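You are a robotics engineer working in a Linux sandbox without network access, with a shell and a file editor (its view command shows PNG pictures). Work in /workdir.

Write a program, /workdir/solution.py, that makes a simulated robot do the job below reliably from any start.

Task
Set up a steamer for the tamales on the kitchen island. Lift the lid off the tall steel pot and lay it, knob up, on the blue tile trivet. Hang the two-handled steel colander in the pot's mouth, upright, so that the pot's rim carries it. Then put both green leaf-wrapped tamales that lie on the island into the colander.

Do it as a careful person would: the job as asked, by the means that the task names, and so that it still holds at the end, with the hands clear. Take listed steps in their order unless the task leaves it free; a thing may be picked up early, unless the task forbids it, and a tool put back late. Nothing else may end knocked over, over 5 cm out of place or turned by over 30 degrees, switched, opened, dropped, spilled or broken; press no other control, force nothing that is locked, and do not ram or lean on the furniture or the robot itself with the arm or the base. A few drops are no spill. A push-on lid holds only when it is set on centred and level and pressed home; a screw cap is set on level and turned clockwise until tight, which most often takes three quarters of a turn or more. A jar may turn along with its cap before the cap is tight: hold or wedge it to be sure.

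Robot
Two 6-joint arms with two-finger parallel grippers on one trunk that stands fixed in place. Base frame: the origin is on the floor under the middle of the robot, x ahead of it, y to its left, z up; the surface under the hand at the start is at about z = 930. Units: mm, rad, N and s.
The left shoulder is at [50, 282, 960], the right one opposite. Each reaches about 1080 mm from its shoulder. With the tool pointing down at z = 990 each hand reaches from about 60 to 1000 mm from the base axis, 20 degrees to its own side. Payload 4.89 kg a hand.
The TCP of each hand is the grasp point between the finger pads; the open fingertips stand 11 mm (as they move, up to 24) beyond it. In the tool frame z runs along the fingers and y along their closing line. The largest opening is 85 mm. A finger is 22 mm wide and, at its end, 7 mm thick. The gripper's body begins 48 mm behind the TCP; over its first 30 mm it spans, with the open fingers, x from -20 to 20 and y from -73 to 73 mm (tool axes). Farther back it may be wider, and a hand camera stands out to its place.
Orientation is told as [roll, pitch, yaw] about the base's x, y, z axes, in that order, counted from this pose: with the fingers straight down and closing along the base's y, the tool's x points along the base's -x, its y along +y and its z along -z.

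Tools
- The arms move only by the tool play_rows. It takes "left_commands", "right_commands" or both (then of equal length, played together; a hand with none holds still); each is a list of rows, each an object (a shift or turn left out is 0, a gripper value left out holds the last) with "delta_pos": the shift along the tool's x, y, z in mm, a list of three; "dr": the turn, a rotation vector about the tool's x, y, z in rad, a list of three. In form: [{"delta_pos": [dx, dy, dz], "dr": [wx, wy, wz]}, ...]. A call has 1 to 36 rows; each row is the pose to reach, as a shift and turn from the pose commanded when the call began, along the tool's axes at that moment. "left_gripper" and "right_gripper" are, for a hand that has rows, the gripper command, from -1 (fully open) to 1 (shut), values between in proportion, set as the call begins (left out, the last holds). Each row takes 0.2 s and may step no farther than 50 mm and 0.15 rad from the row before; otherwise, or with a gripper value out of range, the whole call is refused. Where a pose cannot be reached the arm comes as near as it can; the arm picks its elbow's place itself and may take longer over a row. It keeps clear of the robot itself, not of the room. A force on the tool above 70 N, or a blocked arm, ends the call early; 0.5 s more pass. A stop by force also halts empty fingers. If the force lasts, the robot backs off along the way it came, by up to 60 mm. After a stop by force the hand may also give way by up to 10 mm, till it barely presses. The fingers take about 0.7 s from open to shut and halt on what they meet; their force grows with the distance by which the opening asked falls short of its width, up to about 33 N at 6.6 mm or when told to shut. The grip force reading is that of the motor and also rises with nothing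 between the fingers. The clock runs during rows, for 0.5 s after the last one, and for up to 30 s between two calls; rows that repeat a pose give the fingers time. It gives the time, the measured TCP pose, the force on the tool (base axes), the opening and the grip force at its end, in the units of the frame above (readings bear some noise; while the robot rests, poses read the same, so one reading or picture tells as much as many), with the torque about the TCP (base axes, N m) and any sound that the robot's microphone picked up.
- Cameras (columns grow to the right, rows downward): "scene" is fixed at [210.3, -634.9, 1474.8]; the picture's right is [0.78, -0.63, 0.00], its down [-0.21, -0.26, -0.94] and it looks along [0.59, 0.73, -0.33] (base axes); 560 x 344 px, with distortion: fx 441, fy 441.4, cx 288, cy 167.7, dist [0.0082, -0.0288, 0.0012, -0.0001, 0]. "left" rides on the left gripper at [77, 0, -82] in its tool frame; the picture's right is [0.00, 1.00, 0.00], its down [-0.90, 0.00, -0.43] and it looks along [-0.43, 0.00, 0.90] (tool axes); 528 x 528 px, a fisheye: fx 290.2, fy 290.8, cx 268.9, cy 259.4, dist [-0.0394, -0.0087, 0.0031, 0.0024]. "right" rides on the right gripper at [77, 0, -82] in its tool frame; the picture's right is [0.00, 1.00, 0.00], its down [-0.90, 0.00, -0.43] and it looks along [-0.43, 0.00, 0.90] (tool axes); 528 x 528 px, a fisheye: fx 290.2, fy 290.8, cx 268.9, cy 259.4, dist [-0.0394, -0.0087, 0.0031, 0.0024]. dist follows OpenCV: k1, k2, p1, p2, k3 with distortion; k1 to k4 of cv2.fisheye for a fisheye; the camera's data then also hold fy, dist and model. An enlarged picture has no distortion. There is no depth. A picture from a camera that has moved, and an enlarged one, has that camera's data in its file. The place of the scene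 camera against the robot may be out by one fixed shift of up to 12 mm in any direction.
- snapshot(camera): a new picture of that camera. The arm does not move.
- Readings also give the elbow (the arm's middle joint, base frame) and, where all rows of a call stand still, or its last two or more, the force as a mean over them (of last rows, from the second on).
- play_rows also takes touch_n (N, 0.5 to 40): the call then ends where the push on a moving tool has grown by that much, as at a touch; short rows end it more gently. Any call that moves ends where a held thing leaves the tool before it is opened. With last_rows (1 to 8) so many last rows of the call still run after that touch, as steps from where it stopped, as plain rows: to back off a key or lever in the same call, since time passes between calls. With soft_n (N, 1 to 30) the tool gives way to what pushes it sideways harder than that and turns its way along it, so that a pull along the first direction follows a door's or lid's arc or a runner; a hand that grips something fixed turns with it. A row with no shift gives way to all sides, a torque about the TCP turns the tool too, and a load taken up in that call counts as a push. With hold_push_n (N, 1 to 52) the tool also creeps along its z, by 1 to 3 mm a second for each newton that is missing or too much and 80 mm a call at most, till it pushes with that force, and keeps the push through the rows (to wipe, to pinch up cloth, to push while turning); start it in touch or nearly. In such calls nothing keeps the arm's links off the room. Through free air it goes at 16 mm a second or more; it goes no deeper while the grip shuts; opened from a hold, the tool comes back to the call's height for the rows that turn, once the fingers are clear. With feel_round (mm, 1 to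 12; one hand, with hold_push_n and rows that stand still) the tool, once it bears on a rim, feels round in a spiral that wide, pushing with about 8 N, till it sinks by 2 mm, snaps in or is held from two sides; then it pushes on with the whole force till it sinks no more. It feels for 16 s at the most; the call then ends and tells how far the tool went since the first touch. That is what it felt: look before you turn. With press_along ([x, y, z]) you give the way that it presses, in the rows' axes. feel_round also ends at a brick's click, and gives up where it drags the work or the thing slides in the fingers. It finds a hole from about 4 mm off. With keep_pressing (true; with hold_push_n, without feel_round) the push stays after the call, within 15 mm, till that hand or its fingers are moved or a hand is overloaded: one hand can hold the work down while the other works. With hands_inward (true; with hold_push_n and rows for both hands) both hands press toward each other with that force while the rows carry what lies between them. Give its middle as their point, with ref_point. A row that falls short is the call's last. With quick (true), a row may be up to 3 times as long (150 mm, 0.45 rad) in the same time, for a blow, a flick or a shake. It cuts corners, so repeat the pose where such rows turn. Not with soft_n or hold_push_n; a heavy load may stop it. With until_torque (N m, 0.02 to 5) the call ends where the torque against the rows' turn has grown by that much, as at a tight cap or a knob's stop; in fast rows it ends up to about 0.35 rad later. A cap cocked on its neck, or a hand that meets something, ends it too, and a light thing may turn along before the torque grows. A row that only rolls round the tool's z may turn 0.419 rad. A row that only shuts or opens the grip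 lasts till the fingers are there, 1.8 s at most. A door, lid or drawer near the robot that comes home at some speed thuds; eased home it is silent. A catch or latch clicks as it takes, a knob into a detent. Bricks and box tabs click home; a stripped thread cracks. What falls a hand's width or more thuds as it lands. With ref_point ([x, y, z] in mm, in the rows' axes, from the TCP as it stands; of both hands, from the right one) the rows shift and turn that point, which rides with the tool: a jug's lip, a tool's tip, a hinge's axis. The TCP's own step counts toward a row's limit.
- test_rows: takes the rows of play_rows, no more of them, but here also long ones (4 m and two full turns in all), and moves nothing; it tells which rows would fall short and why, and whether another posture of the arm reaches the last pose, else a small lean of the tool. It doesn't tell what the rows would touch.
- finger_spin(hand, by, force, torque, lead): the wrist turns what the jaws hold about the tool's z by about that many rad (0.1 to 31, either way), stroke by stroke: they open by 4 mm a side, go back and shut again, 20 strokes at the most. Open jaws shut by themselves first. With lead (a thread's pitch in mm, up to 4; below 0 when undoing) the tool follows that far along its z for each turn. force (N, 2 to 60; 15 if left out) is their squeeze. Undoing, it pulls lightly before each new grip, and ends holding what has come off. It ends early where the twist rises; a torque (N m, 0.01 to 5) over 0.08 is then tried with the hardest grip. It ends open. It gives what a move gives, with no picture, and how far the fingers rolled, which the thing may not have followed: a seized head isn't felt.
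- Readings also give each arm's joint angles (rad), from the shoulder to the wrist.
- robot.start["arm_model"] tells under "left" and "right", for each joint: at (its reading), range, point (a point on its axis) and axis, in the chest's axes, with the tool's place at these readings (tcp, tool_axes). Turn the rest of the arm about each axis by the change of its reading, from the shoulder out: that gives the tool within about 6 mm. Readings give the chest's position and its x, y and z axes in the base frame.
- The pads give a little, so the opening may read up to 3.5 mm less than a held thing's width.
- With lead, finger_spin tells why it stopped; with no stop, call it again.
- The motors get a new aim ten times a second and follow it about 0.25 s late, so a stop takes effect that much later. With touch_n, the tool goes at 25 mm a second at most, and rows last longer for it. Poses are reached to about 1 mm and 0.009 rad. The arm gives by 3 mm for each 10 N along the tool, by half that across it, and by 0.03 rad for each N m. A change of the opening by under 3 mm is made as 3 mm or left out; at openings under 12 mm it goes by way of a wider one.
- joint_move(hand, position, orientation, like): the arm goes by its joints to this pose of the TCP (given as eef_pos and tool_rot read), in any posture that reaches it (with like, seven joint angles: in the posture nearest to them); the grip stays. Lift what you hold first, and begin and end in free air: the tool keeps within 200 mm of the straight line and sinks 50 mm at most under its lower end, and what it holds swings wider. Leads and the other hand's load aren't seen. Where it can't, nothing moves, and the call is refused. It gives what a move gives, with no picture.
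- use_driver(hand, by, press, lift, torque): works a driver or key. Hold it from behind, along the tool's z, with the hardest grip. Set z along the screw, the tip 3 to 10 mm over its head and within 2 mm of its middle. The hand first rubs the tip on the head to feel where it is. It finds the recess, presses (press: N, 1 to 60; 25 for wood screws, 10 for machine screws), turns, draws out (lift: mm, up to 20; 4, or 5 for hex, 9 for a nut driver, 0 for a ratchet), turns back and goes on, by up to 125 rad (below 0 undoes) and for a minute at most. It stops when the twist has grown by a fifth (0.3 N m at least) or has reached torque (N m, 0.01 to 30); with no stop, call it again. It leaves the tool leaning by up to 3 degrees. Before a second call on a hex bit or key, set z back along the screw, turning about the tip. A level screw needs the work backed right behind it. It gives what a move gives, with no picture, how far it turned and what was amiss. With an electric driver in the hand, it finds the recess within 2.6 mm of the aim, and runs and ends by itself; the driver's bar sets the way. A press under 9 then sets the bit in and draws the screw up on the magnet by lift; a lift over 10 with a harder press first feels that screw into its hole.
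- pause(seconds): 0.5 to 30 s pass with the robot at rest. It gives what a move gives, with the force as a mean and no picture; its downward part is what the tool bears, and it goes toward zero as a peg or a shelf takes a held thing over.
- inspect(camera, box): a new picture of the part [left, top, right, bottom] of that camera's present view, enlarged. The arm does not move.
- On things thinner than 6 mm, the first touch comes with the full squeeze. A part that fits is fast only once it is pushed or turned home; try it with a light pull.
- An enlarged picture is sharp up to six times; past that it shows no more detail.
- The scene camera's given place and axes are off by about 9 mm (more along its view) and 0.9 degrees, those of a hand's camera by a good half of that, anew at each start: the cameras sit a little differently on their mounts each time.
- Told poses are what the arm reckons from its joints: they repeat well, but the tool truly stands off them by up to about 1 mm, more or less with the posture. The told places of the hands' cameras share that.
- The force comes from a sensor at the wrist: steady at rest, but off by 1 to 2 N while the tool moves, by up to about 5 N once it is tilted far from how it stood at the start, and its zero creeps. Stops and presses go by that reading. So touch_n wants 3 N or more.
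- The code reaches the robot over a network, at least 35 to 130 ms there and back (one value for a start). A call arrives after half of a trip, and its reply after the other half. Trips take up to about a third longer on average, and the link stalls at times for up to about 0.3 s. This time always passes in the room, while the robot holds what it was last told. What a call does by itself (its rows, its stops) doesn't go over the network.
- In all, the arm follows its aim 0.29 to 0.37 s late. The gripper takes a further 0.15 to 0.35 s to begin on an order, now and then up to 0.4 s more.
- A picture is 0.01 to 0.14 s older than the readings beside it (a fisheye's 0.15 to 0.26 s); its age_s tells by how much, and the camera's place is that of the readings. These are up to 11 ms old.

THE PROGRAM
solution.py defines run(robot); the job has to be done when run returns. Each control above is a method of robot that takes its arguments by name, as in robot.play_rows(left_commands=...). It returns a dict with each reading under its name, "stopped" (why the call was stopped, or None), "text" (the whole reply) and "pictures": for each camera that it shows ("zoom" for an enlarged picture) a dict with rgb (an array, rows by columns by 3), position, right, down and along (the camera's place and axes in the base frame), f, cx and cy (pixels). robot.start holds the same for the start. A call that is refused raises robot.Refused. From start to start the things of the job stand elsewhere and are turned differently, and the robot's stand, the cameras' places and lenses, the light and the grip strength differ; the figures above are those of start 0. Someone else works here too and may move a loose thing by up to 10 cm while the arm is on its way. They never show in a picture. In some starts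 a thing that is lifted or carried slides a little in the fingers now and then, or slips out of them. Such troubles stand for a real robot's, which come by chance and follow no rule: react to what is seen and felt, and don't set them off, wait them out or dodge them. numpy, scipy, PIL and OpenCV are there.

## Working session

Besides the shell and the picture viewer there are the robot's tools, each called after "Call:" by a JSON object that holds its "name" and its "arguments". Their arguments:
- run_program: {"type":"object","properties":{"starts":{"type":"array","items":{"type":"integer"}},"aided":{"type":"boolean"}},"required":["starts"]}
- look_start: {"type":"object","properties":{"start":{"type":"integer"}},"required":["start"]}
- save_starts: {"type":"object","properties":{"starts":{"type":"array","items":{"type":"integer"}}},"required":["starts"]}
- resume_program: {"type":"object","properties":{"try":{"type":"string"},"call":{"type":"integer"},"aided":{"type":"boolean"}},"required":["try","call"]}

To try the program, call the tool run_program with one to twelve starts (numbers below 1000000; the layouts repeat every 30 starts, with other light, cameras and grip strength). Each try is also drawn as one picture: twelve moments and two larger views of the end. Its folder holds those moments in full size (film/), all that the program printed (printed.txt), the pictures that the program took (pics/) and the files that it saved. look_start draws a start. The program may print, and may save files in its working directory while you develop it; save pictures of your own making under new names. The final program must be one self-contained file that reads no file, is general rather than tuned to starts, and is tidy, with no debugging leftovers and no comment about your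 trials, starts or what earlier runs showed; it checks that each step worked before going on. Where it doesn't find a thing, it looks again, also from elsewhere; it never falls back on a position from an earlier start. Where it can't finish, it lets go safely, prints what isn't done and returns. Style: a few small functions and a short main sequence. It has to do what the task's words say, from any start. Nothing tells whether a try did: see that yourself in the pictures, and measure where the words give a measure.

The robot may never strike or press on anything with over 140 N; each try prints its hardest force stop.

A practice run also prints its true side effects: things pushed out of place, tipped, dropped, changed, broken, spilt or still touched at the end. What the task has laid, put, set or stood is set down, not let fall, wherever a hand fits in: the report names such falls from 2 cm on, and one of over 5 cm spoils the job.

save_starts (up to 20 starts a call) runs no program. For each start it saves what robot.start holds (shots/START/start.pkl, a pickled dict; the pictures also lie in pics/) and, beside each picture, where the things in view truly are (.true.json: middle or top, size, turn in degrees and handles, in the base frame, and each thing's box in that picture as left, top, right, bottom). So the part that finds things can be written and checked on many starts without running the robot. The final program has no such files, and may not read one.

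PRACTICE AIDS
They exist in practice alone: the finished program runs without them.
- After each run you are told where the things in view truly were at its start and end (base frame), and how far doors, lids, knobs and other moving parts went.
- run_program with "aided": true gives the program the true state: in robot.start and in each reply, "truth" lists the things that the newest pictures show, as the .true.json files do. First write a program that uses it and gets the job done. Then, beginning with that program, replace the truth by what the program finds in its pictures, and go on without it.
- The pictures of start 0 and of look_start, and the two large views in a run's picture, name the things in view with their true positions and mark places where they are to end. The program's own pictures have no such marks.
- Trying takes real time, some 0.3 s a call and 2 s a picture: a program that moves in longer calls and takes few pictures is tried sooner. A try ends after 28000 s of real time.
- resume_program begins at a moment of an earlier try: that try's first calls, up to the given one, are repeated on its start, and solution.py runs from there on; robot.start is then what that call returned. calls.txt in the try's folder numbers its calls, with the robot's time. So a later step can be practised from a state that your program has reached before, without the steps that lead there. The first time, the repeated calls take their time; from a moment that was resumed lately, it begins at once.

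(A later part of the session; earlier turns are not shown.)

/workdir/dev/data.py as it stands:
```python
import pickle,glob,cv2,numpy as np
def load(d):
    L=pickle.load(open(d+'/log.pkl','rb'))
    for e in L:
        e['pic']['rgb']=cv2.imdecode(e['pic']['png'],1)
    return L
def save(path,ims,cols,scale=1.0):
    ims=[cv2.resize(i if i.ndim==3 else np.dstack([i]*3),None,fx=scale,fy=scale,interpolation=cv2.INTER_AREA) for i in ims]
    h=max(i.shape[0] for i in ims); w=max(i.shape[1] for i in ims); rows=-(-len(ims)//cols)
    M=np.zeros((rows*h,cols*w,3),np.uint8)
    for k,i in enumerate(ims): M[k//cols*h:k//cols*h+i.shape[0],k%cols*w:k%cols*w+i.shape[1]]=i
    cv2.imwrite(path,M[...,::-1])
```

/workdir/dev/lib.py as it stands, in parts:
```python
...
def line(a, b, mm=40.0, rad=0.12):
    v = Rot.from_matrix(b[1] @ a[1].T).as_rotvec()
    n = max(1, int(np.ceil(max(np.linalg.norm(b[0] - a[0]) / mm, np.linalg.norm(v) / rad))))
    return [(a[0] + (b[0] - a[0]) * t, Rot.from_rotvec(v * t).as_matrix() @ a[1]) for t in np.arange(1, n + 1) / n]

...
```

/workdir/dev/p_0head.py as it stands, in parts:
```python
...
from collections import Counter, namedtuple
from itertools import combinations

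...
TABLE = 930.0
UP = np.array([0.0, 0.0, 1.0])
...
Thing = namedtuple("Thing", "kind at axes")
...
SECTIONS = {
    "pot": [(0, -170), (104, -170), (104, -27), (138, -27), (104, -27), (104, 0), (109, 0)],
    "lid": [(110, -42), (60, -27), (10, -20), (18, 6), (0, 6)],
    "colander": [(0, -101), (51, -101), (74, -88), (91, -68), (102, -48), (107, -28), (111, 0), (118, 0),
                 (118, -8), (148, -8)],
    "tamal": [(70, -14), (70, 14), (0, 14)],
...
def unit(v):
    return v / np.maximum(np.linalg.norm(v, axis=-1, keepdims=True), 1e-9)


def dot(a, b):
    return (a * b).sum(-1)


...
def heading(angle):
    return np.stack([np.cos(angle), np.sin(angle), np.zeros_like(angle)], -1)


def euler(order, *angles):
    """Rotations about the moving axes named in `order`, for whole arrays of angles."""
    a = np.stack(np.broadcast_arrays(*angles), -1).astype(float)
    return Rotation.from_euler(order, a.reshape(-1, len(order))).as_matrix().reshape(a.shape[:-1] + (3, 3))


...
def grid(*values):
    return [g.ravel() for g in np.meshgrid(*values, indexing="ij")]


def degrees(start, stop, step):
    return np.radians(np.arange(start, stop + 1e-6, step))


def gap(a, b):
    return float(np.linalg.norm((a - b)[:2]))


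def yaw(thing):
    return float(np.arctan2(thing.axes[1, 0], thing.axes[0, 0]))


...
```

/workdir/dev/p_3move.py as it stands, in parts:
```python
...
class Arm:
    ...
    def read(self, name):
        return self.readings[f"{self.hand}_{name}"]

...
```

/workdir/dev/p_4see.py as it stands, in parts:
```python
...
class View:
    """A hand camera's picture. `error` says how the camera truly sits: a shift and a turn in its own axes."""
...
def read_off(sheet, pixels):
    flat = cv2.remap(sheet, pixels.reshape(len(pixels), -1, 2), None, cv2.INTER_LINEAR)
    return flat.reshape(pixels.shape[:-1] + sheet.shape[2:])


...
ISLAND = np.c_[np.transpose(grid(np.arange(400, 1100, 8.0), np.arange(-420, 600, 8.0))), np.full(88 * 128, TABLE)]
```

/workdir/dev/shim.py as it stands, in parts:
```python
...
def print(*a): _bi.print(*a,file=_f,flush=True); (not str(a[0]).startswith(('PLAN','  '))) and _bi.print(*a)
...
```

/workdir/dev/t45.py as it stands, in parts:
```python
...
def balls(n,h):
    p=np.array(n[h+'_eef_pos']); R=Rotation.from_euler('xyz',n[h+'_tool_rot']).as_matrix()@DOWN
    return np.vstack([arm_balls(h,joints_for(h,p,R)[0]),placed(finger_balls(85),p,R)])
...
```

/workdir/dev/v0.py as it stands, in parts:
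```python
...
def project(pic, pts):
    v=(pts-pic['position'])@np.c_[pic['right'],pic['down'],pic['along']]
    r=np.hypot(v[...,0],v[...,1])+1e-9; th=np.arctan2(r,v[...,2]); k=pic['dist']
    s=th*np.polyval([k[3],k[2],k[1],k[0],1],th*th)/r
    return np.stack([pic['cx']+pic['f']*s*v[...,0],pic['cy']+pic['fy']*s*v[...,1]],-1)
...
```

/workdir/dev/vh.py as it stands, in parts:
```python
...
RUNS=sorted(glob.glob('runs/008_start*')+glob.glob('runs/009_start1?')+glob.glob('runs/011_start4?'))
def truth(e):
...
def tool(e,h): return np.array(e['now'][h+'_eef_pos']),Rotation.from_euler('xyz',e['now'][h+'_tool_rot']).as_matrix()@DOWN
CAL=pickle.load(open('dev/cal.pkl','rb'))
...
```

View /workdir/pics/a.png

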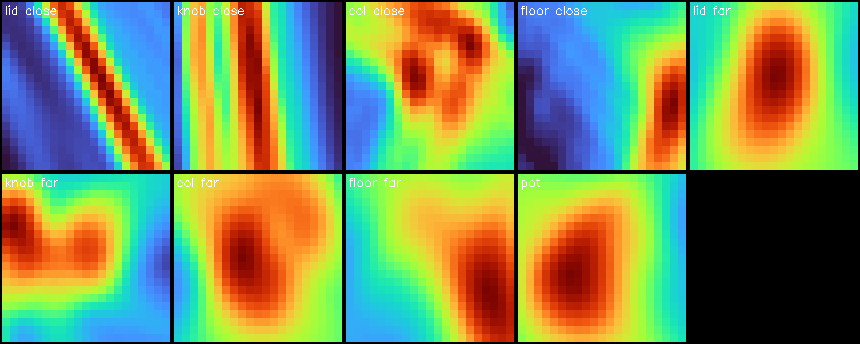

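```bash
cd /workdir && cat >> dev/p_4see.py <<'E'

def ring(radius, z, n=40):
    return radius * heading(np.linspace(0, 2 * np.pi, n + 1)) + z * UP


def handles(root, bar, half, z):
    corners = np.array([(root, -half, z), (bar - 3, -half, z), (bar, -half / 2, z), (bar, half / 2, z),
                        (bar - 3, half, z), (root, half, z)])
    one = np.transpose([np.interp(np.linspace(0, 5, 16), range(6), v) for v in corners.T])
    return [one, one * [-1, 1, 1]]


def strokes(*lines):
    """Both ends of each short piece of some lines."""
    return np.concatenate([np.stack([line[:-1], line[1:]], 1) for line in lines]).astype(np.float32)


def patch(x, y):
    """Pairs of points, inside and just outside of a rectangle's sides."""
    along, depth = grid(np.linspace(-0.85, 0.85, 6), [4.0, 14.0])
    pairs = [[(a * x, s * (y - d), 0), (a * x, s * (y + d), 0)] for a, d in zip(along, depth) for s in (-1, 1)]
    pairs += [[(s * (x - d), a * y, 0), (s * (x + d), a * y, 0)] for a, d in zip(along, depth) for s in (-1, 1)]
    return np.array(pairs, np.float32)


LOOKS = {"pot": ("edge", strokes(ring(103, -5), ring(107, 0), *handles(112, 137, 28, -27))),
         "lid": ("edge", strokes(ring(110.5, -42.5, 64), ring(18, 0, 24))),
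         "colander": ("edge", strokes(ring(112, -5.5), ring(119, -1), ring(58, -105, 20), *handles(122, 147, 31, -4))),
         "tamal": ("green", patch(64, 35)), "trivet": ("blue", patch(85, 85)), "block": ("yellow", patch(52, 34))}


def likeness(sights, kind, at, axes, blur):
    """How well each sight shows a thing's edges or colour at each of these poses, from 0 to about 1."""
    name, pairs = LOOKS[kind]
    points = at[:, None, None] + pairs @ np.swapaxes(axes, -1, -2)[:, None]
    scores = []
    for sight in sights:
        sheet = cv2.GaussianBlur(sight.maps[name], None, blur * sight.lens[0, 0] / np.linalg.norm(at.mean(0) - sight.at))
        pixels = sight.pixels(points)
        if name == "edge":
            u, v = np.moveaxis(unit(pixels[:, :, 1] - pixels[:, :, 0]), -1, 0)
            edge = read_off(sheet, pixels.mean(2))
            scores.append((edge[..., 0] * (v * v - u * u) - edge[..., 1] * 2 * u * v).mean(-1))
        else:
            scores.append(-np.diff(read_off(sheet, pixels)).mean((-1, -2)))
    return np.array(scores)


def fit(sights, thing, shift, turn):
    """A thing's pose refined by a narrowing search, from an uncertainty in each shift and turn; and its likeness."""
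    chance, doubt = np.random.default_rng(0), np.r_[shift * np.ones(3), turn * np.ones(3)]
    mean, spread = np.zeros(6), np.eye(6)
    for blur in np.geomspace(1 + 0.4 * doubt[0], 0.7, 12):
        tries = chance.multivariate_normal(mean, spread, 300)
        at = thing.at + (tries * doubt)[:, :3]
        axes = Rotation.from_rotvec((tries * doubt)[:, 3:]).as_matrix() @ thing.axes
        scores = likeness(sights, thing.kind, at, axes, blur)
        best = np.argsort(0.002 * dot(tries, tries) - scores.sum(0))[:30]
        mean, spread = tries[best].mean(0), 0.85 * np.cov(tries[best].T) * 1.3 + 0.15 * spread
    found = Thing(thing.kind, thing.at + (mean * doubt)[:3], Rotation.from_rotvec((mean * doubt)[3:]).as_matrix() @ thing.axes)
    return found, likeness(sights, thing.kind, found.at[None], found.axes[None], 0.7)[:, 0]


def best_yaw(sights, thing):
    axes = thing.axes @ euler("Z", degrees(-90, 87, 3))
    scores = likeness(sights, thing.kind, np.tile(thing.at, (len(axes), 1)), axes, 2.0)
    return thing._replace(axes=axes[scores.sum(0).argmax()])


def find(sights, kind, z, places, count=3):
    """The likeliest places of a level thing at a height, each as (thing, its likeness in each sight)."""
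    places = places * [1, 1, 0] + z * UP
    scores = likeness(sights, kind, places, np.eye(3)[None], 4.0).sum(0)
    found = []
    for _ in range(count):
        thing = Thing(kind, places[scores.argmax()], np.eye(3))
        scores[np.linalg.norm(places - thing.at, axis=-1) < 70] = -np.inf
        thing = fit(sights, best_yaw(sights, thing), [8, 8, 0], [0, 0, 0.15])[0]
        found.append(fit(sights, best_yaw(sights, thing), [3, 3, 0], [0, 0, 0.05]))
    return sorted(found, key=lambda f: -f[1].sum())

E
cat > dev/v7.py <<'E'
exec(open('dev/vh.py').read())
from collections import defaultdict
R=defaultdict(list); t0=time.time()
for d in RUNS[int(sys.argv[1])::int(sys.argv[2])]:
    sv=[e for e in load(d) if e['tag']=='survey']
    for k in (0,1,2):
        S=[sight(d,e) for e in sv[2*k:2*k+2]]; W={}
        for e in sv[2*k:2*k+2]:
            for t in truth(e).values(): W[t.kind,tuple(t.at)]=t
        for kind,z in [('lid',1144),('lid',982),('colander',1055),('colander',1150),('pot',1102),('tamal',944),('trivet',938),('block',950)]:
            if k and kind in('block',): continue
            F=find(S,kind,z,ISLAND,3 if kind=='tamal' else 2)
            T=[t for t in W.values() if t.kind==kind and abs(t.at[2]-z)<12]
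            for t in T:
                f=min(F,key=lambda f:gap(f[0].at,t.at)); per=90 if kind=='trivet' else 180
                R[kind,z,k,'true'].append([gap(f[0].at,t.at),abs((np.degrees(yaw(f[0])-yaw(t))+per/2)%per-per/2),f[1].mean(),f[1].max(),int(d.split('start')[1])])
            for f in F:
                if all(gap(f[0].at,t.at)>25 for t in T): R[kind,z,k,'false'].append([0,0,f[1].mean(),f[1].max(),int(d.split('start')[1])])
pickle.dump(dict(R),open(f'dev/r{sys.argv[1]}.pkl','wb')); print(time.time()-t0)
E
cat > dev/v7s.py <<'E'
import pickle,numpy as np
np.set_printoptions(precision=2,suppress=True,linewidth=200)
R=[pickle.load(open(f'dev/r{i}.pkl','rb')) for i in (0,1)]
for k in sorted(set(R[0])|set(R[1])):
    A=np.array(R[0].get(k,[])+R[1].get(k,[]))
    if k[3]=='true': print(k,len(A),'gap',np.percentile(A[:,0],[50,90,100]),'s',A[A[:,0].argmax(),4],'yaw',np.percentile(A[:,1],[50,90,100]),'mean',np.percentile(A[:,2],[0,10,50]),'max',np.percentile(A[:,3],[0,10]),'s',A[A[:,2].argmin(),4])
    else: print('      ',k,'mean<',A[:,2].max().round(2),'max<',A[:,3].max().round(2),'s',A[A[:,2].argmax(),4])
E
export OMP_NUM_THREADS=1 OPENBLAS_NUM_THREADS=1; (python3 dev/v7.py 0 2 & python3 dev/v7.py 1 2; wait); python3 dev/v7s.py
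```

```text
271.9186429977417
300.31512093544006
       ('block', 950, 0, 'false') mean< 0.65 max< 0.85 s 45.0
('block', 950, 0, 'true') 15 gap [ 26.82  29.52 181.95] s 2.0 yaw [ 2.13 14.82 88.8 ] mean [0.06 0.2  0.35] max [0.13 0.4 ] s 2.0
       ('colander', 1055, 0, 'false') mean< 0.25 max< 0.39 s 3.0
('colander', 1055, 0, 'true') 21 gap [1.87 3.98 7.03] s 12.0 yaw [0.82 1.96 2.9 ] mean [0.47 0.49 0.52] max [0.51 0.52] s 2.0
       ('colander', 1055, 1, 'false') mean< 0.3 max< 0.54 s 11.0
('colander', 1055, 1, 'true') 21 gap [2.55 3.77 5.25] s 12.0 yaw [1.03 2.68 2.83] mean [0.46 0.47 0.52] max [0.48 0.49] s 2.0
       ('colander', 1055, 2, 'false') mean< 0.31 max< 0.54 s 11.0
('colander', 1055, 2, 'true') 1 gap [4.24 4.24 4.24] s 11.0 yaw [2.04 2.04 2.04] mean [0.56 0.56 0.56] max [0.61 0.61] s 11.0
       ('colander', 1150, 0, 'false') mean< 0.23 max< 0.33 s 0.0
       ('colander', 1150, 1, 'false') mean< 0.25 max< 0.32 s 0.0
       ('colander', 1150, 2, 'false') mean< 0.23 max< 0.3 s 16.0
('colander', 1150, 2, 'true') 20 gap [ 2.47  4.9  10.19] s 6.0 yaw [1.4  2.27 2.98] mean [0.29 0.33 0.42] max [0.35 0.39] s 12.0
       ('lid', 982, 0, 'false') mean< 0.25 max< 0.37 s 16.0
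       ('lid', 982, 1, 'false') mean< 0.25 max< 0.39 s 3.0
('lid', 982, 1, 'true') 21 gap [2.01 3.78 6.54] s 18.0 yaw [46.65 76.53 85.74] mean [0.35 0.42 0.5 ] max [0.46 0.49] s 7.0
       ('lid', 982, 2, 'false') mean< 0.23 max< 0.34 s 11.0
('lid', 982, 2, 'true') 21 gap [2.43 4.08 5.81] s 18.0 yaw [49.66 76.18 89.53] mean [0.31 0.36 0.47] max [0.46 0.5 ] s 4.0
       ('lid', 1144, 0, 'false') mean< 0.32 max< 0.44 s 12.0
('lid', 1144, 0, 'true') 21 gap [2.37 5.57 8.82] s 12.0 yaw [51.56 83.1  85.62] mean [0.32 0.38 0.45] max [0.39 0.42] s 17.0
       ('lid', 1144, 1, 'false') mean< 0.46 max< 0.6 s 16.0
       ('lid', 1144, 2, 'false') mean< 0.45 max< 0.49 s 11.0
       ('pot', 1102, 0, 'false') mean< 0.33 max< 0.58 s 45.0
('pot', 1102, 0, 'true') 21 gap [ 4.46  7.51 14.38] s 6.0 yaw [ 1.92  4.26 71.2 ] mean [0.27 0.33 0.38] max [0.28 0.35] s 2.0
       ('pot', 1102, 1, 'false') mean< 0.31 max< 0.6 s 18.0
('pot', 1102, 1, 'true') 21 gap [2.43 4.92 7.85] s 6.0 yaw [1.62 6.05 6.59] mean [0.44 0.5  0.55] max [0.49 0.54] s 42.0
       ('pot', 1102, 2, 'false') mean< 0.28 max< 0.55 s 3.0
('pot', 1102, 2, 'true') 21 gap [352.06 440.16 536.42] s 5.0 yaw [23.07 81.48 86.81] mean [0.18 0.19 0.24] max [0.19 0.21] s 6.0
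       ('tamal', 944, 0, 'false') mean< 0.36 max< 0.39 s 0.0
('tamal', 944, 0, 'true') 42 gap [ 4.71 39.24 45.89] s 17.0 yaw [ 1.69 86.82 89.09] mean [0.19 0.25 0.57] max [0.28 0.34] s 18.0
       ('tamal', 944, 1, 'false') mean< 0.35 max< 0.41 s 0.0
('tamal', 944, 1, 'true') 42 gap [ 5.34 39.31 43.8 ] s 7.0 yaw [ 2.2  87.81 89.49] mean [0.22 0.31 0.58] max [0.31 0.35] s 17.0
       ('tamal', 944, 2, 'false') mean< 0.38 max< 0.41 s 14.0
('tamal', 944, 2, 'true') 42 gap [  5.07  40.14 342.14] s 14.0 yaw [ 1.94 89.05 89.69] mean [0.21 0.29 0.54] max [0.28 0.34] s 8.0
       ('trivet', 938, 0, 'false') mean< 0.38 max< 0.47 s 15.0
('trivet', 938, 0, 'true') 21 gap [3.88 6.   8.53] s 18.0 yaw [0.46 0.83 1.43] mean [0.51 0.52 0.68] max [0.59 0.73] s 6.0
       ('trivet', 938, 1, 'false') mean< 0.08 max< 0.16 s 13.0
('trivet', 938, 1, 'true') 21 gap [351.47 428.55 524.7 ] s 5.0 yaw [15.78 40.2  43.66] mean [0.03 0.04 0.05] max [0.05 0.06] s 15.0
       ('trivet', 938, 2, 'false') mean< 0.06 max< 0.11 s 0.0
('trivet', 938, 2, 'true') 21 gap [159.24 374.32 443.67] s 11.0 yaw [16.86 39.93 42.78] mean [0.03 0.04 0.05] max [0.05 0.06] s 13.0
```

```bash
cd /workdir && python3 - <<'E'
import pickle,glob
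S=set()
for d in glob.glob('runs/00[89]_start*'):
    for c in pickle.load(open(d+'/calls.pkl','rb')):
        for t in c['truth'] or []:
            if 'cheese' in t['name']: S.add((d[5:],tuple(t['centre']),tuple(t['size'])))
            elif t['name'] not in('stock pot','stock pot lid','colander','tile trivet','leaf-wrapped tamal'): S.add((d,t['name']))
print(sorted(S))
E
```

```text
Traceback (most recent call last):
  File "<stdin>", line 6, in <module>
KeyError: 'size'
```

```bash
cd /workdir && cat > dev/v8.py <<'E'
exec(open('dev/vh.py').read())
ims=[];names=set()
for d in RUNS:
    L=load(d); names|={t['name'] for e in L for t in e['truth']}
    e=next(e for e in L if e['tag']=='survey'); T=[t for x in L for t in x['truth'] if 'cheese' in t['name']]
    if not T: continue
    u,v=np.meshgrid(np.arange(-80,80.),np.arange(80,-80.,-1))
    im=cv2.remap(e['pic']['rgb'],View(e['pic'],CAL[d,e['cam']]).pixels(np.array(T[0]['centre'])+20*UP+np.dstack([u,v,0*u])),None,1)
    im[::20,::20]=255; im[78:83,78:83]=(255,0,0); ims.append(im)
print(names,T[0]); save('pics/a.png',ims[:12],6)
E
python3 dev/v8.py
```

```text
{'stock pot lid', 'leaf-wrapped tamal', 'tile trivet', 'block of cheese', 'gate remote', 'stock pot', 'colander', 'two-tier wire fruit basket'} {'name': 'block of cheese', 'centre': [530.0, 237.0, 950.0], 'corners': [[499.0, 288.0, 959.0], [498.0, 186.0, 949.0], [561.0, 186.0, 961.0], [561.0, 289.0, 940.0]], 'top_z': 970.0}
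```

View /workdir/pics/a.png

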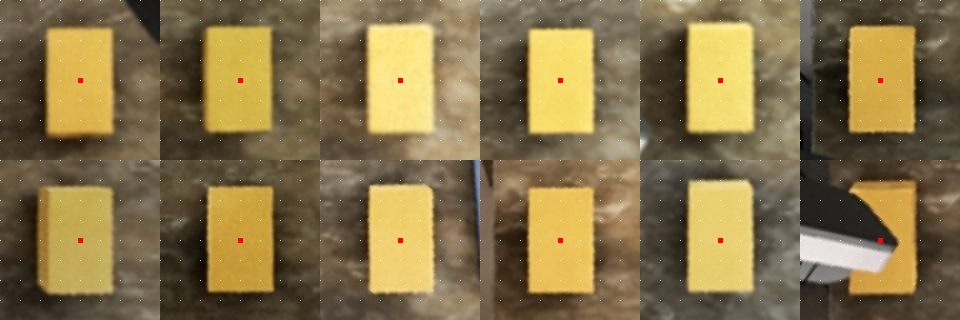

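```bash
cd /workdir && python3 - <<'E'
import pickle,glob,json
S={}
for d in glob.glob('runs/00[89]_start*')+glob.glob('runs/011*'):
    for c in pickle.load(open(d+'/calls.pkl','rb')):
        for t in c['truth'] or []:
            if t['name'] in('gate remote','two-tier wire fruit basket'): S[t['name'][:5],int(d.split('start')[1])]=t
for k in sorted(S): print(k,S[k]['centre'],end='; ')
print(); print([v for k,v in S.items() if k[0]=='gate '][0]); print([v for k,v in S.items() if k[0]!='gate '][0])
E
cat > dev/v8.py <<'E'
exec(open('dev/vh.py').read())
ims=[]
for d in RUNS[::3][:6]:
    e=next(e for e in load(d) if e['tag']=='survey')
    y,x=np.meshgrid(np.arange(900,-600.,-4.5),np.arange(1500,250.,-4.5))
    im=cv2.remap(e['pic']['rgb'],View(e['pic'],CAL[d,e['cam']]).pixels(np.dstack([x,y,0*x+930])),None,1)
    cv2.rectangle(im,(int(300/4.5),int(400/4.5)),(int(1320/4.5),int(1100/4.5)),(255,0,0)); ims.append(im)
save('pics/a.png',ims,3)
E
python3 dev/v8.py
```

```text
('gate ', 0) [1350.0, 400.0, 1006.0]; ('gate ', 4) [1350.0, 351.0, 1006.0]; ('gate ', 6) [1400.0, 350.0, 1006.0]; ('gate ', 7) [1350.0, 451.0, 1006.0]; ('gate ', 17) [1350.0, 351.0, 1006.0]; ('two-t', 0) [1390.0, 465.0, 1227.0]; 
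{'name': 'gate remote', 'centre': [1350.0, 451.0, 1006.0], 'size': [35.0, 70.0, 16.0], 'yaw': 110.0, 'tilt': 0, 'foot_top_z': [998.0, 1014.0]}
{'name': 'two-tier wire fruit basket', 'centre': [1390.0, 465.0, 1227.0], 'size': [436.0, 436.0, 470.0], 'yaw': 90.0, 'tilt': 0, 'foot_top_z': [992.0, 1462.0]}
```

View /workdir/pics/a.png

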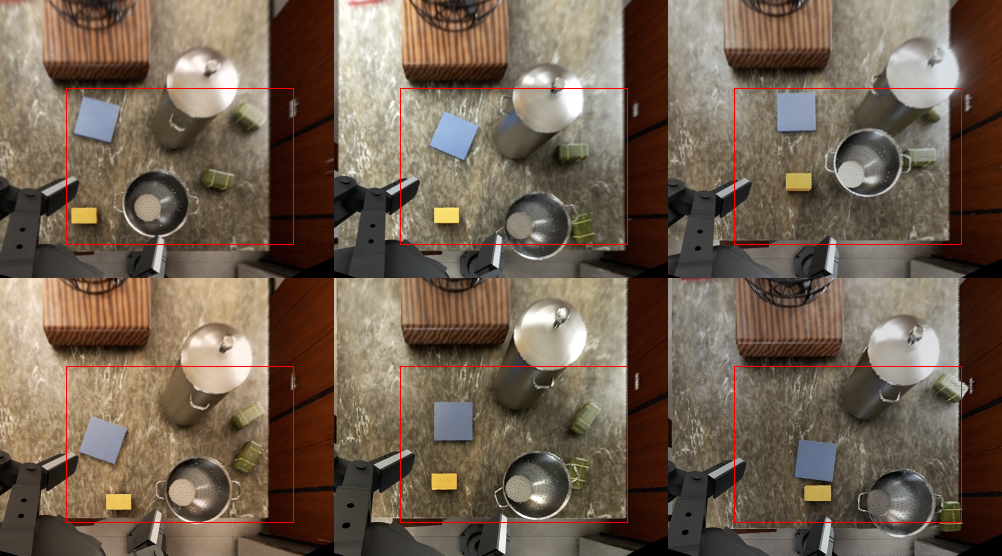

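```bash
cd /workdir && cat > dev/p_4see.py <<'E'
# ---------------------------------------------------------------- pictures

ISLAND = np.stack(grid(np.arange(360, 1130, 8.0), np.arange(-440, 620, 8.0), TABLE), -1)


class View:
    """A hand camera's picture. `error` says how the camera truly sits: a shift and a turn in its own axes."""

    def __init__(self, picture, error):
        self.picture = picture
        axes = np.c_[picture["right"], picture["down"], picture["along"]]
        self.at = picture["position"] + axes @ error[:3]
        self.axes = axes @ Rotation.from_rotvec(error[3:]).as_matrix()
        self.lens = np.array([[picture["f"], 0, picture["cx"]], [0, picture["fy"], picture["cy"]], [0, 0, 1]])

    def pixels(self, points):
        x, y, z = ((points.reshape(-1, 3) - self.at) @ self.axes).T.astype(np.float32)
        off = np.sqrt(x * x + y * y) + 1e-6
        angle = np.minimum(np.arctan2(off, z), 1.6)
        scale = angle * np.polyval(np.r_[self.picture["dist"][::-1], 1].astype(np.float32), angle ** 2) / off
        (fx, _, cx), (_, fy, cy), _ = self.lens.astype(np.float32)
        return np.stack([cx + fx * scale * x, cy + fy * scale * y], -1).reshape(points.shape[:-1] + (2,))

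    def on_table(self, pixels):
        rays = cv2.fisheye.undistortPoints(pixels[:, None].astype(float), self.lens, self.picture["dist"])[:, 0]
        rays = np.c_[rays, np.ones(len(rays))] @ self.axes.T
        return self.at + rays * (TABLE - self.at[2]) / rays[:, 2:]


def read_off(sheet, pixels):
    flat = cv2.remap(sheet, pixels.reshape(len(pixels), -1, 2), None, cv2.INTER_LINEAR)
    return flat.reshape(pixels.shape[:-1] + sheet.shape[2:])


def same_grain(views):
    """The pixels at which two views show the same spots of the island's top."""
    x, y = np.meshgrid(np.arange(380, 1100, 1.5), np.arange(-400, 700, 1.5))
    top = np.dstack([x, y, np.full(x.shape, TABLE)])
    greys = [np.log(read_off(view.picture["rgb"].mean(-1, np.float32), view.pixels(top)) + 10) for view in views]
    a, b = (np.clip(cv2.GaussianBlur(grey, None, 1.5) - cv2.GaussianBlur(grey, None, 8), -0.2, 0.2) for grey in greys)
    spots = []
    for row, col in zip(*grid(*(np.arange(40, n - 40, 24) for n in x.shape))):
        match = cv2.matchTemplate(b[row - 40:row + 41, col - 40:col + 41], a[row - 20:row + 21, col - 20:col + 21],
                                  cv2.TM_CCOEFF_NORMED)
        _, peak, _, (u, v) = cv2.minMaxLoc(match)
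        if 0.6 < peak < 1 and 0 < min(u, v) and max(u, v) < 40:
            spots.append((top[row, col], top[row + v - 20, col + u - 20]))
    return [view.pixels(np.reshape(spots, (-1, 2, 3))[:, k]) for k, view in enumerate(views)]


def calibrate(pictures):
    """How a hand's camera truly sits: the error with which its pictures from several poses agree best."""
    usual = np.repeat([3.0, 0.005], 3)
    pairs = [(pair, same_grain([View(picture, np.zeros(6)) for picture in pair])) for pair in combinations(pictures, 2)]

    def misfit(error):
        gaps = [View(a, usual * error).on_table(u) - View(b, usual * error).on_table(v)
                for (a, b), (u, v) in pairs if len(u) > 20]
        return np.concatenate([error] + gaps, axis=None)

    return usual * least_squares(misfit, least_squares(misfit, np.zeros(6), loss="soft_l1").x, loss="cauchy").x


class Sight(View):
    """A view with maps of its edges and colours, and of where the robot's balls leave the room in the clear."""

    def __init__(self, picture, error, balls):
        super().__init__(picture, error)
        self.clear = np.zeros(picture["rgb"].shape[:2], np.float32)
        cv2.circle(self.clear, (round(picture["cx"]), round(picture["cy"])), round(1.04 * picture["f"]), 1, -1)
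        for ball, (u, v) in zip(balls, self.pixels(balls[:, :3])):
            ray = ball[:3] - self.at
            if ray @ self.axes[:, 2] > ball[3]:
                size = 1.15 * picture["f"] * np.arcsin(ball[3] / np.linalg.norm(ray))
                cv2.circle(self.clear, (round(u), round(v)), round(size), 0, -1)
        light = np.log(cv2.GaussianBlur(picture["rgb"].astype(np.float32), None, 0.7) + 8)
        slope = (cv2.Sobel(light, -1, 1, 0) + 1j * cv2.Sobel(light, -1, 0, 1)) / 8
        edge = (slope ** 2).mean(-1) / ((np.abs(slope) ** 2).mean(-1) + 0.08 ** 2)
        top = self.pixels(ISLAND[None])
        r, g, b = np.moveaxis(light - np.median(read_off(light, top)[read_off(self.clear, top) > 0.5], 0), -1, 0)
        yellow = np.clip(5 * (g + 2 * (g - b) - 1.05), 0, 1) * np.clip(8 * (g - b - 0.15), 0, 1)
        self.maps = {"edge": np.dstack([edge.real, edge.imag]), "yellow": yellow,
                     "green": np.clip(5 * np.minimum(g - b + 1.7 * (g - r) - 0.12, 2 * (g - b)), 0, 1) * (1 - yellow),
                     "blue": np.clip(6 * (b - r - 0.34), 0, 1)}

    def past(self, things):
        """The same sight without the parts that these things fill."""
        sight = copy(self)
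        sight.clear = self.clear.copy()
        for thing in things:
            shell = np.concatenate([ring(radius, z) for radius, z in SECTIONS[thing.kind] if radius < 125])
            cv2.fillConvexPoly(sight.clear, cv2.convexHull(self.pixels(thing.at + shell @ thing.axes.T).astype(np.int32)), 0)
        return sight

    def blurred(self, name, pixels):
        """A map, blurred; what is hidden shows no edge and may have any colour."""
        sheet = self.maps[name].copy()
        sheet[self.clear == 0] = 0 if name == "edge" else 0.3
        return cv2.GaussianBlur(sheet, None, pixels)


# ---------------------------------------------------------------- finding things

def ring(radius, z, n=40):
    return radius * heading(np.linspace(0, 2 * np.pi, n + 1)) + z * UP


def handles(root, bar, half, z):
    corners = np.array([(root, -half, z), (bar - 3, -half, z), (bar, -half / 2, z), (bar, half / 2, z),
                        (bar - 3, half, z), (root, half, z)])
    one = np.transpose([np.interp(np.linspace(0, 5, 11), range(6), v) for v in corners.T])
    return one, one * [-1, 1, 1]


def strokes(*lines):
    """Both ends of each short piece of some lines."""
    return np.concatenate([np.stack([line[:-1], line[1:]], 1) for line in lines])


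def patch(x, y):
    """Pairs of points, inside and outside of a rectangle's sides."""
    steps = list(zip(*grid(np.linspace(-0.8, 0.8, 6), [4.0, 16.0], [-1, 1])))
    return np.array([[(a * x, s * (y - d), 0), (a * x, s * (y + d), 0)] for a, d, s in steps]
                    + [[(s * (x - d), a * y, 0), (s * (x + d), a * y, 0)] for a, d, s in steps])


# The map in which a thing shows, its outline, and the least likeness at which it counts as seen.
LOOKS = {"pot": ("edge", strokes(ring(103, -5), ring(107, 0)), 0.3),
         "lid": ("edge", strokes(ring(110.5, -42.5, 64), ring(18, 0, 20)), 0.3),
         "colander": ("edge", strokes(ring(112, -5.5), ring(119, -1), ring(58, -105, 20), *handles(122, 147, 31, -4)), 0.3),
         "tamal": ("green", patch(64, 35), 0.35),
         "trivet": ("blue", patch(85, 85), 0.35),
         "block": ("yellow", patch(52, 33), 0.25)}


def likeness(sights, kind, at, axes, blur=0.7):
    """How well each sight shows a thing's edges or colour at each of these poses, from 0 to about 1."""
    name, pairs, _ = LOOKS[kind]
    points = at[:, None, None] + (pairs.reshape(-1, 3) @ np.swapaxes(axes, -1, -2)).reshape(-1, len(pairs), 2, 3)
    scores = []
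    for sight in sights:
        sheet = sight.blurred(name, blur * sight.lens[0, 0] / np.linalg.norm(at.mean(0) - sight.at))
        pixels = sight.pixels(points)
        if name == "edge":
            u, v = np.moveaxis(pixels[:, :, 1] - pixels[:, :, 0], -1, 0)
            edge = read_off(sheet, (pixels[:, :, 1] + pixels[:, :, 0]) / 2)
            scores.append(((edge[..., 0] * (v * v - u * u) - edge[..., 1] * 2 * u * v) / (u * u + v * v + 1e-6)).mean(-1))
        else:
            scores.append(-np.diff(read_off(sheet, pixels)).mean((-1, -2)))
    return np.array(scores)


def evidence(sights, thing):
    """How surely a thing is at its pose: its likeness over the parts that are in the clear."""
    points = (thing.at + LOOKS[thing.kind][1] @ thing.axes.T)[None]
    clear = np.array([read_off(sight.clear, sight.pixels(points)).mean() for sight in sights])
    scores = likeness(sights, thing.kind, thing.at[None], thing.axes[None])[:, 0]
    return scores.sum() / max(clear.sum(), 0.6)


def is_seen(sights, thing):
    return evidence(sights, thing) > LOOKS[thing.kind][2]


def fit(sights, thing, shift, turn):
    """A thing's pose, refined by a narrowing search from a doubt in each of its shifts and turns."""
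    chance, doubt = np.random.default_rng(0), np.r_[shift * np.ones(3), turn * np.ones(3)]
    mean, spread = np.zeros(6), np.eye(6)
    for blur in np.geomspace(1 + 0.4 * doubt[0], 0.7, 12):
        tries = chance.multivariate_normal(mean, spread, 300)
        turns = Rotation.from_rotvec(tries[:, 3:] * doubt[3:]).as_matrix()
        scores = likeness(sights, thing.kind, thing.at + tries[:, :3] * doubt[:3], turns @ thing.axes, blur).sum(0)
        best = tries[np.argsort(0.002 * dot(tries, tries) - scores)[:30]]
        mean, spread = best.mean(0), 1.1 * np.cov(best.T) + 0.15 * spread
    return Thing(thing.kind, thing.at + mean[:3] * doubt[:3], Rotation.from_rotvec(mean[3:] * doubt[3:]).as_matrix() @ thing.axes)


def best_yaw(sights, thing):
    axes = thing.axes @ euler("Z", degrees(-90, 87, 3))
    return thing._replace(axes=axes[likeness(sights, thing.kind, np.tile(thing.at, (len(axes), 1)), axes, 2.0).sum(0).argmax()])


def find(sights, kind, z, near=None):
    """All level things of a kind at a height, the surest first; on the whole island, or near a place."""
    name = LOOKS[kind][0]
    places = ISLAND + (z - TABLE) * UP
    if near is not None:
        places = places[np.hypot(*(places - near)[:, :2].T) < 130]
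    if name != "edge":
        places = places[np.max([read_off(s.maps[name] * s.clear, s.pixels(places[None]))[0] for s in sights], 0) > 0.4]
    if not len(places):
        return []
    yaws = euler("Z", [0.0] if name == "edge" else degrees(0, 165, 15))
    scores = np.array([likeness(sights, kind, places, axes[None], 4.0).sum(0) for axes in yaws])
    found = []
    while scores.max() > 0.1 and len(found) < 4:
        k, n = np.unravel_index(scores.argmax(), scores.shape)
        thing = fit(sights, Thing(kind, places[n], yaws[k]), [6, 6, 0], [0, 0, 0.12])
        found.append(fit(sights, best_yaw(sights, thing), [2, 2, 0], [0, 0, 0.04]))
        scores[:, np.linalg.norm(places - places[n], axis=-1) < 70] = 0
    found = sorted((thing for thing in found if is_seen(sights, thing)), key=lambda thing: -evidence(sights, thing))
    return [thing for k, thing in enumerate(found) if all(gap(thing.at, surer.at) > 65 for surer in found[:k])]


E
sed -i 's/^from itertools import combinations/from copy import copy\nfrom itertools import combinations/' dev/p_0head.py
cat > dev/v7.py <<'E'
exec(open('dev/vh.py').read())
from collections import defaultdict
for k in LOOKS: LOOKS[k]=LOOKS[k][:2]+(0.02,)
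R=defaultdict(list); t0=time.time()
for d in RUNS[int(sys.argv[1])::2]:
    sv=[e for e in load(d) if e['tag']=='survey']
    for k in (0,1,2,3):
        if len(sv)<2*k+2: continue
        S=[sight(d,e) for e in sv[2*k:2*k+2]]; W={}
        for e in sv[2*k:2*k+2]:
            for t in truth(e).values(): W[t.kind,tuple(t.at)]=t
        pot=next(t for t in W.values() if t.kind=='pot')
        for kind,z in [('lid',1144),('lid',982),('colander',1055),('colander',1150),('pot',1102),('tamal',944),('trivet',938),('block',950)]:
            if k and kind in('block','trivet') or k==3 and kind!='tamal' or len(sys.argv)>2 and kind not in sys.argv[2:]: continue
            SS=[s.past([t for t in W.values() if t.kind in('pot','lid','colander')]) for s in S] if z<960 else S
            F=find(SS,kind,z,pot.at if z>1100 and k else None)
            T=[t for t in W.values() if t.kind==kind and abs(t.at[2]-z)<12]; n=int(d.split('start')[1])
            for t in T:
                if not F: R[kind,z,min(k,2),'true'].append([999,0,0,0,n]); continue
                f=min(F,key=lambda f:gap(f.at,t.at)); per=90 if kind=='trivet' else 180
                R[kind,z,min(k,2),'true'].append([gap(f.at,t.at),abs((np.degrees(yaw(f)-yaw(t))+per/2)%per-per/2),evidence(SS,f),0,n])
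            for f in F:
                if all(gap(f.at,t.at)>25 for t in T): R[kind,z,min(k,2),'false'].append([0,0,evidence(SS,f),0,n])
pickle.dump(dict(R),open(f'dev/r{sys.argv[1]}.pkl','wb')); print(time.time()-t0)
E
cat > dev/v7s.py <<'E'
import pickle,numpy as np
np.set_printoptions(precision=2,suppress=True,linewidth=200)
R=[pickle.load(open(f'dev/r{i}.pkl','rb')) for i in (0,1)]
for k in sorted(set(x[:3] for x in set(R[0])|set(R[1]))):
    A,B=[np.array(R[0].get(k+(t,),[])+R[1].get(k+(t,),[])) for t in('true','false')]; s=f'{k[0]} {k[1]} {k[2]}: '
    if len(A): s+=f"n{len(A)} gap {np.percentile(A[:,0],[50,90,100]).round(1)} s{A[A[:,0].argmax(),4]:.0f} yaw {np.percentile(A[:,1],[90,100]).round(1)} ev {np.percentile(A[:,2],[0,10,50])} s{A[A[:,2].argmin(),4]:.0f}"
    if len(B): s+=f" FALSE {B[:,2].max():.2f} s{B[B[:,2].argmax(),4]:.0f}"
    print(s)
E
export OMP_NUM_THREADS=1 OPENBLAS_NUM_THREADS=1; (python3 dev/v7.py 0 tamal trivet block & python3 dev/v7.py 1 tamal trivet block; wait); python3 dev/v7s.py
```

```text
17.09221577644348
19.682817220687866
block 950 0: n15 gap [  2.7   6.4 999. ] s2 yaw [89.7 89.9] ev [0.   0.66 0.75] s2 FALSE 0.80 s45
tamal 944 0: n42 gap [ 4.7  9.  13.7] s1 yaw [3. 5.] ev [0.53 0.6  0.69] s45 FALSE 0.50 s2
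tamal 944 1: n42 gap [ 4.6  7.6 11.1] s45 yaw [3.5 5.2] ev [0.53 0.6  0.69] s45 FALSE 0.54 s2
tamal 944 2: n71 gap [ 4.8  8.5 11.2] s17 yaw [3.7 7.4] ev [0.51 0.58 0.69] s45 FALSE 0.48 s2
trivet 938 0: n21 gap [3.7 6.6 9.4] s18 yaw [0.9 1.5] ev [0.52 0.64 0.76] s6 FALSE 0.26 s5
```

```bash
cd /workdir && cat > dev/v9.py <<'E'
exec(open('dev/vh.py').read())
rows={'tamal':[],'block':[],'trivet':[]}
for d in RUNS:
    L=load(d); W={}
    for e in L[:8]:
        for t in truth(e).values(): W[t.kind,tuple(t.at)]=t
    for e in L[1:7]:
        s=sight(d,e).past([t for t in W.values() if t.kind in('pot','lid','colander')]); light=np.log(cv2.GaussianBlur(e['pic']['rgb'].astype(np.float32),None,0.7)+8)
        top=s.pixels(ISLAND[None]); m=np.median(read_off(light,top)[read_off(s.clear,top)>.5],0)
        for t in W.values():
            if t.kind in rows:
                P=s.pixels((t.at+np.stack(grid(np.arange(-20,21,5.),np.arange(-20,21,5.),10.),-1))[None]); ok=read_off(s.clear,P)>.5
                if ok.mean()>.8:
                    r,g,b=c=np.median(read_off(light,P)[ok],0); r,g,b=c-m
                    rows[t.kind].append([int(d.split('start')[1]),g,g-b,g-r,g+2*(g-b),g-b+1.7*(g-r),b-r,*(np.exp(c)-8),*(np.exp(m)-8)])
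sheet=np.zeros((300,900,3),np.uint8)
for k,A in rows.items():
    A=np.array(A); print(k,len(A)); print(np.percentile(A[:,1:],[0,5,50,95,100],axis=0).round(2))
    for a in A:
        c={'tamal':(0,255,0),'block':(255,200,0),'trivet':(90,120,255)}[k]
        cv2.circle(sheet,(int(150+250*a[2]),int(150-120*a[1])),1,c); cv2.circle(sheet,(int(600+250*a[2]),int(150-500*a[3])),1,c)
A=np.array(rows['block']); print(A[np.argsort(A[:,4])[:4]].round(2))
cv2.line(sheet,(150,0),(150,400),(255,0,0)); cv2.line(sheet,(0,150),(1000,150),(255,0,0)); cv2.line(sheet,(600,0),(600,400),(255,0,0))
save('pics/a.png',[sheet],1)
E
python3 dev/v9.py
```

```text
tamal 195
[[ -0.56  -0.16   0.02  -0.38  -0.    -0.58  51.75  49.67  18.24  84.28  75.65  55.99]
 [ -0.39  -0.07   0.04   0.25   0.1   -0.48  62.01  61.78  25.55  91.45  81.93  64.11]
 [ -0.07   0.33   0.07   0.58   0.45  -0.26  97.59  94.99  53.15 109.06  98.48  80.81]
 [  0.45   0.55   0.11   0.85   0.68   0.17 174.25 173.91 148.96 154.3  134.73 108.26]
 [  0.86   0.61   0.13   1.05   0.73   0.27 242.11 241.01 228.86 172.11 155.37 126.22]]
block 102
[[  0.39   0.19  -0.17   0.78   0.16  -0.83 176.76 138.07  58.73  84.28  75.65  55.99]
 [  0.43   0.3   -0.15   1.11   0.21  -0.77 185.71 150.59  61.53  91.49  81.9   63.75]
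 [  0.59   0.47  -0.06   1.53   0.38  -0.54 216.37 184.54  91.72 108.62  98.71  81.09]
 [  0.67   0.64   0.01   1.84   0.47  -0.33 254.21 230.67 131.44 153.68 132.37 107.37]
 [  0.74   0.68   0.12   1.94   0.48  -0.15 254.92 246.06 150.89 172.11 155.37 126.22]]
trivet 94
[[  0.02  -0.42   0.08  -0.79  -0.11   0.29  89.59  95.63 120.28  82.65  74.94  55.99]
 [  0.17  -0.4    0.13  -0.58  -0.09   0.4   92.77 104.01 128.79  89.75  80.17  61.83]
 [  0.32  -0.35   0.18  -0.37  -0.04   0.54 136.23 151.71 180.88 108.64  98.7   80.4 ]
 [  0.58  -0.27   0.22   0.02   0.02   0.6  183.83 194.22 219.86 154.34 135.1  108.41]
 [  0.77  -0.21   0.24   0.2    0.05   0.64 202.83 206.74 226.19 172.11 155.37 126.22]]
[[  2.     0.41   0.19   0.03   0.78   0.24  -0.16 254.82 229.33 150.89 172.11 149.58 119.15]
 [  2.     0.4    0.31   0.     1.01   0.31  -0.3  253.14 230.74 135.78 167.09 152.01 122.74]
 [  2.     0.5    0.27   0.12   1.04   0.47  -0.15 254.92 246.06 141.86 171.4  145.86 111.07]
 [  2.     0.43   0.32   0.     1.07   0.32  -0.32 241.64 219.51 126.94 154.85 140.03 112.67]]
```

View /workdir/pics/a.png

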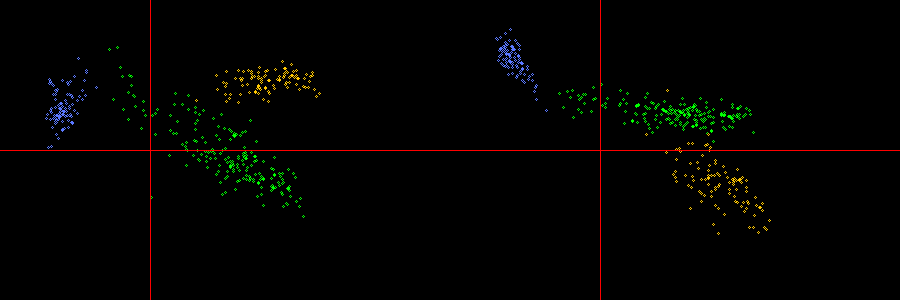

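```bash
cd /workdir && python3 - <<'E'
p=open('dev/p_4see.py').read()
p=p.replace('''        yellow = np.clip(5 * (g + 2 * (g - b) - 1.05), 0, 1) * np.clip(8 * (g - b - 0.15), 0, 1)
''','''        bright = np.maximum(g + 2 * (g - b) - 1.05, 1.5 * (light[..., 1] - np.log(185)))
        yellow = np.clip(5 * bright, 0, 1) * np.clip(10 * (g - b - 0.1), 0, 1)
''')
open('dev/p_4see.py','w').write(p)
E
cat > dev/v10.py <<'E'
exec(open('dev/vh.py').read())
from collections import defaultdict
for k in LOOKS: LOOKS[k]=LOOKS[k][:2]+(0.02,)
R=defaultdict(list); ims=[]
def draw(s,things):
    im=s.picture['rgb'].copy()
    for t,c in things:
        for u,v in s.pixels(t.at+LOOKS[t.kind][1][:,0]@t.axes.T): cv2.circle(im,(round(u),round(v)),1,c,-1)
    return im
for d in RUNS:
    L=load(d); n=int(d.split('start')[1])
    for e in L:
        if e['tag'].startswith('close'):
            kind=e['tag'][6:]; s=sight(d,e); p=tool(e,e['cam'])[0]
            t=min((t for t in truth(e).values() if t.kind==kind),key=lambda t:gap(t.at,p))
            F=find([s],kind,t.at[2],t.at+[20,20,0]); f=F[0] if F else t._replace(at=t.at+999)
            R[kind].append([*(f.at-t.at)[:2],gap(f.at,t.at),abs((np.degrees(yaw(f)-yaw(t))+90)%180-90),evidence([s],f),evidence([s],F[1]) if F[1:] else 0,n])
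            if gap(f.at,t.at)>5 or kind=='tamal' and evidence([s],f)<.55: print(d,e['n'],kind,np.round(R[kind][-1],2)); ims.append(draw(s,[(f,(255,0,0))]))
for k,A in R.items(): print(k,len(A)); print(np.percentile(np.array(A)[:,:6],[0,50,90,100],axis=0).round(2))
save('pics/a.png',ims[:12],4,.5)
E
python3 dev/v10.py
```

```text
runs/008_start0 95 tamal [-5.96 -2.29  6.38  2.89  0.8   0.    0.  ]
runs/008_start1 64 tamal [-2.68  4.63  5.35  2.08  0.72  0.    1.  ]
runs/008_start1 102 tamal [-4.33  3.19  5.37  0.5   0.85  0.    1.  ]
runs/008_start2 10 lid [ 999.   999.  1412.8    0.     0.     0.     2. ]
runs/008_start4 66 tamal [-2.62  5.51  6.1   0.97  0.77  0.    4.  ]
runs/008_start6 28 colander [-6.03  4.45  7.49  4.05  0.37  0.    6.  ]
runs/008_start7 48 tamal [-40.6  -21.98  46.17   0.1    0.92   0.     7.  ]
runs/008_start8 57 tamal [2.12 4.81 5.26 1.02 0.8  0.   8.  ]
runs/008_start8 95 tamal [-3.18 -5.33  6.21  0.36  0.87  0.    8.  ]
runs/009_start15 50 tamal [-49.99  -3.57  50.11   2.15   0.96   0.    15.  ]
runs/009_start16 46 tamal [-11.35   1.28  11.42   3.75   0.82   0.    16.  ]
runs/011_start42 48 tamal [ 4.69  2.    5.1   0.19  0.89  0.   42.  ]
lid 21
[[  -1.48   -4.66    0.26    0.      0.      0.  ]
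 [   0.17    0.02    1.9    55.54    0.36    0.  ]
 [   2.82    1.99    4.05   84.77    0.46    0.  ]
 [ 999.    999.   1412.8    89.2     0.55    0.  ]]
colander 22
[[-6.03 -2.67  0.4   0.02  0.37  0.  ]
 [ 0.04  0.55  1.77  0.87  0.49  0.  ]
 [ 1.91  2.31  3.06  3.93  0.61  0.  ]
 [ 3.02  4.45  7.49 52.96  0.64  0.  ]]
tamal 58
[[-49.99 -21.98   0.52   0.07   0.66   0.  ]
 [  0.16   0.83   3.29   1.03   0.87   0.  ]
 [  3.28   3.28   5.59   2.46   0.93   0.09]
 [  4.69   5.51  50.11   3.75   0.96   0.9 ]]
```

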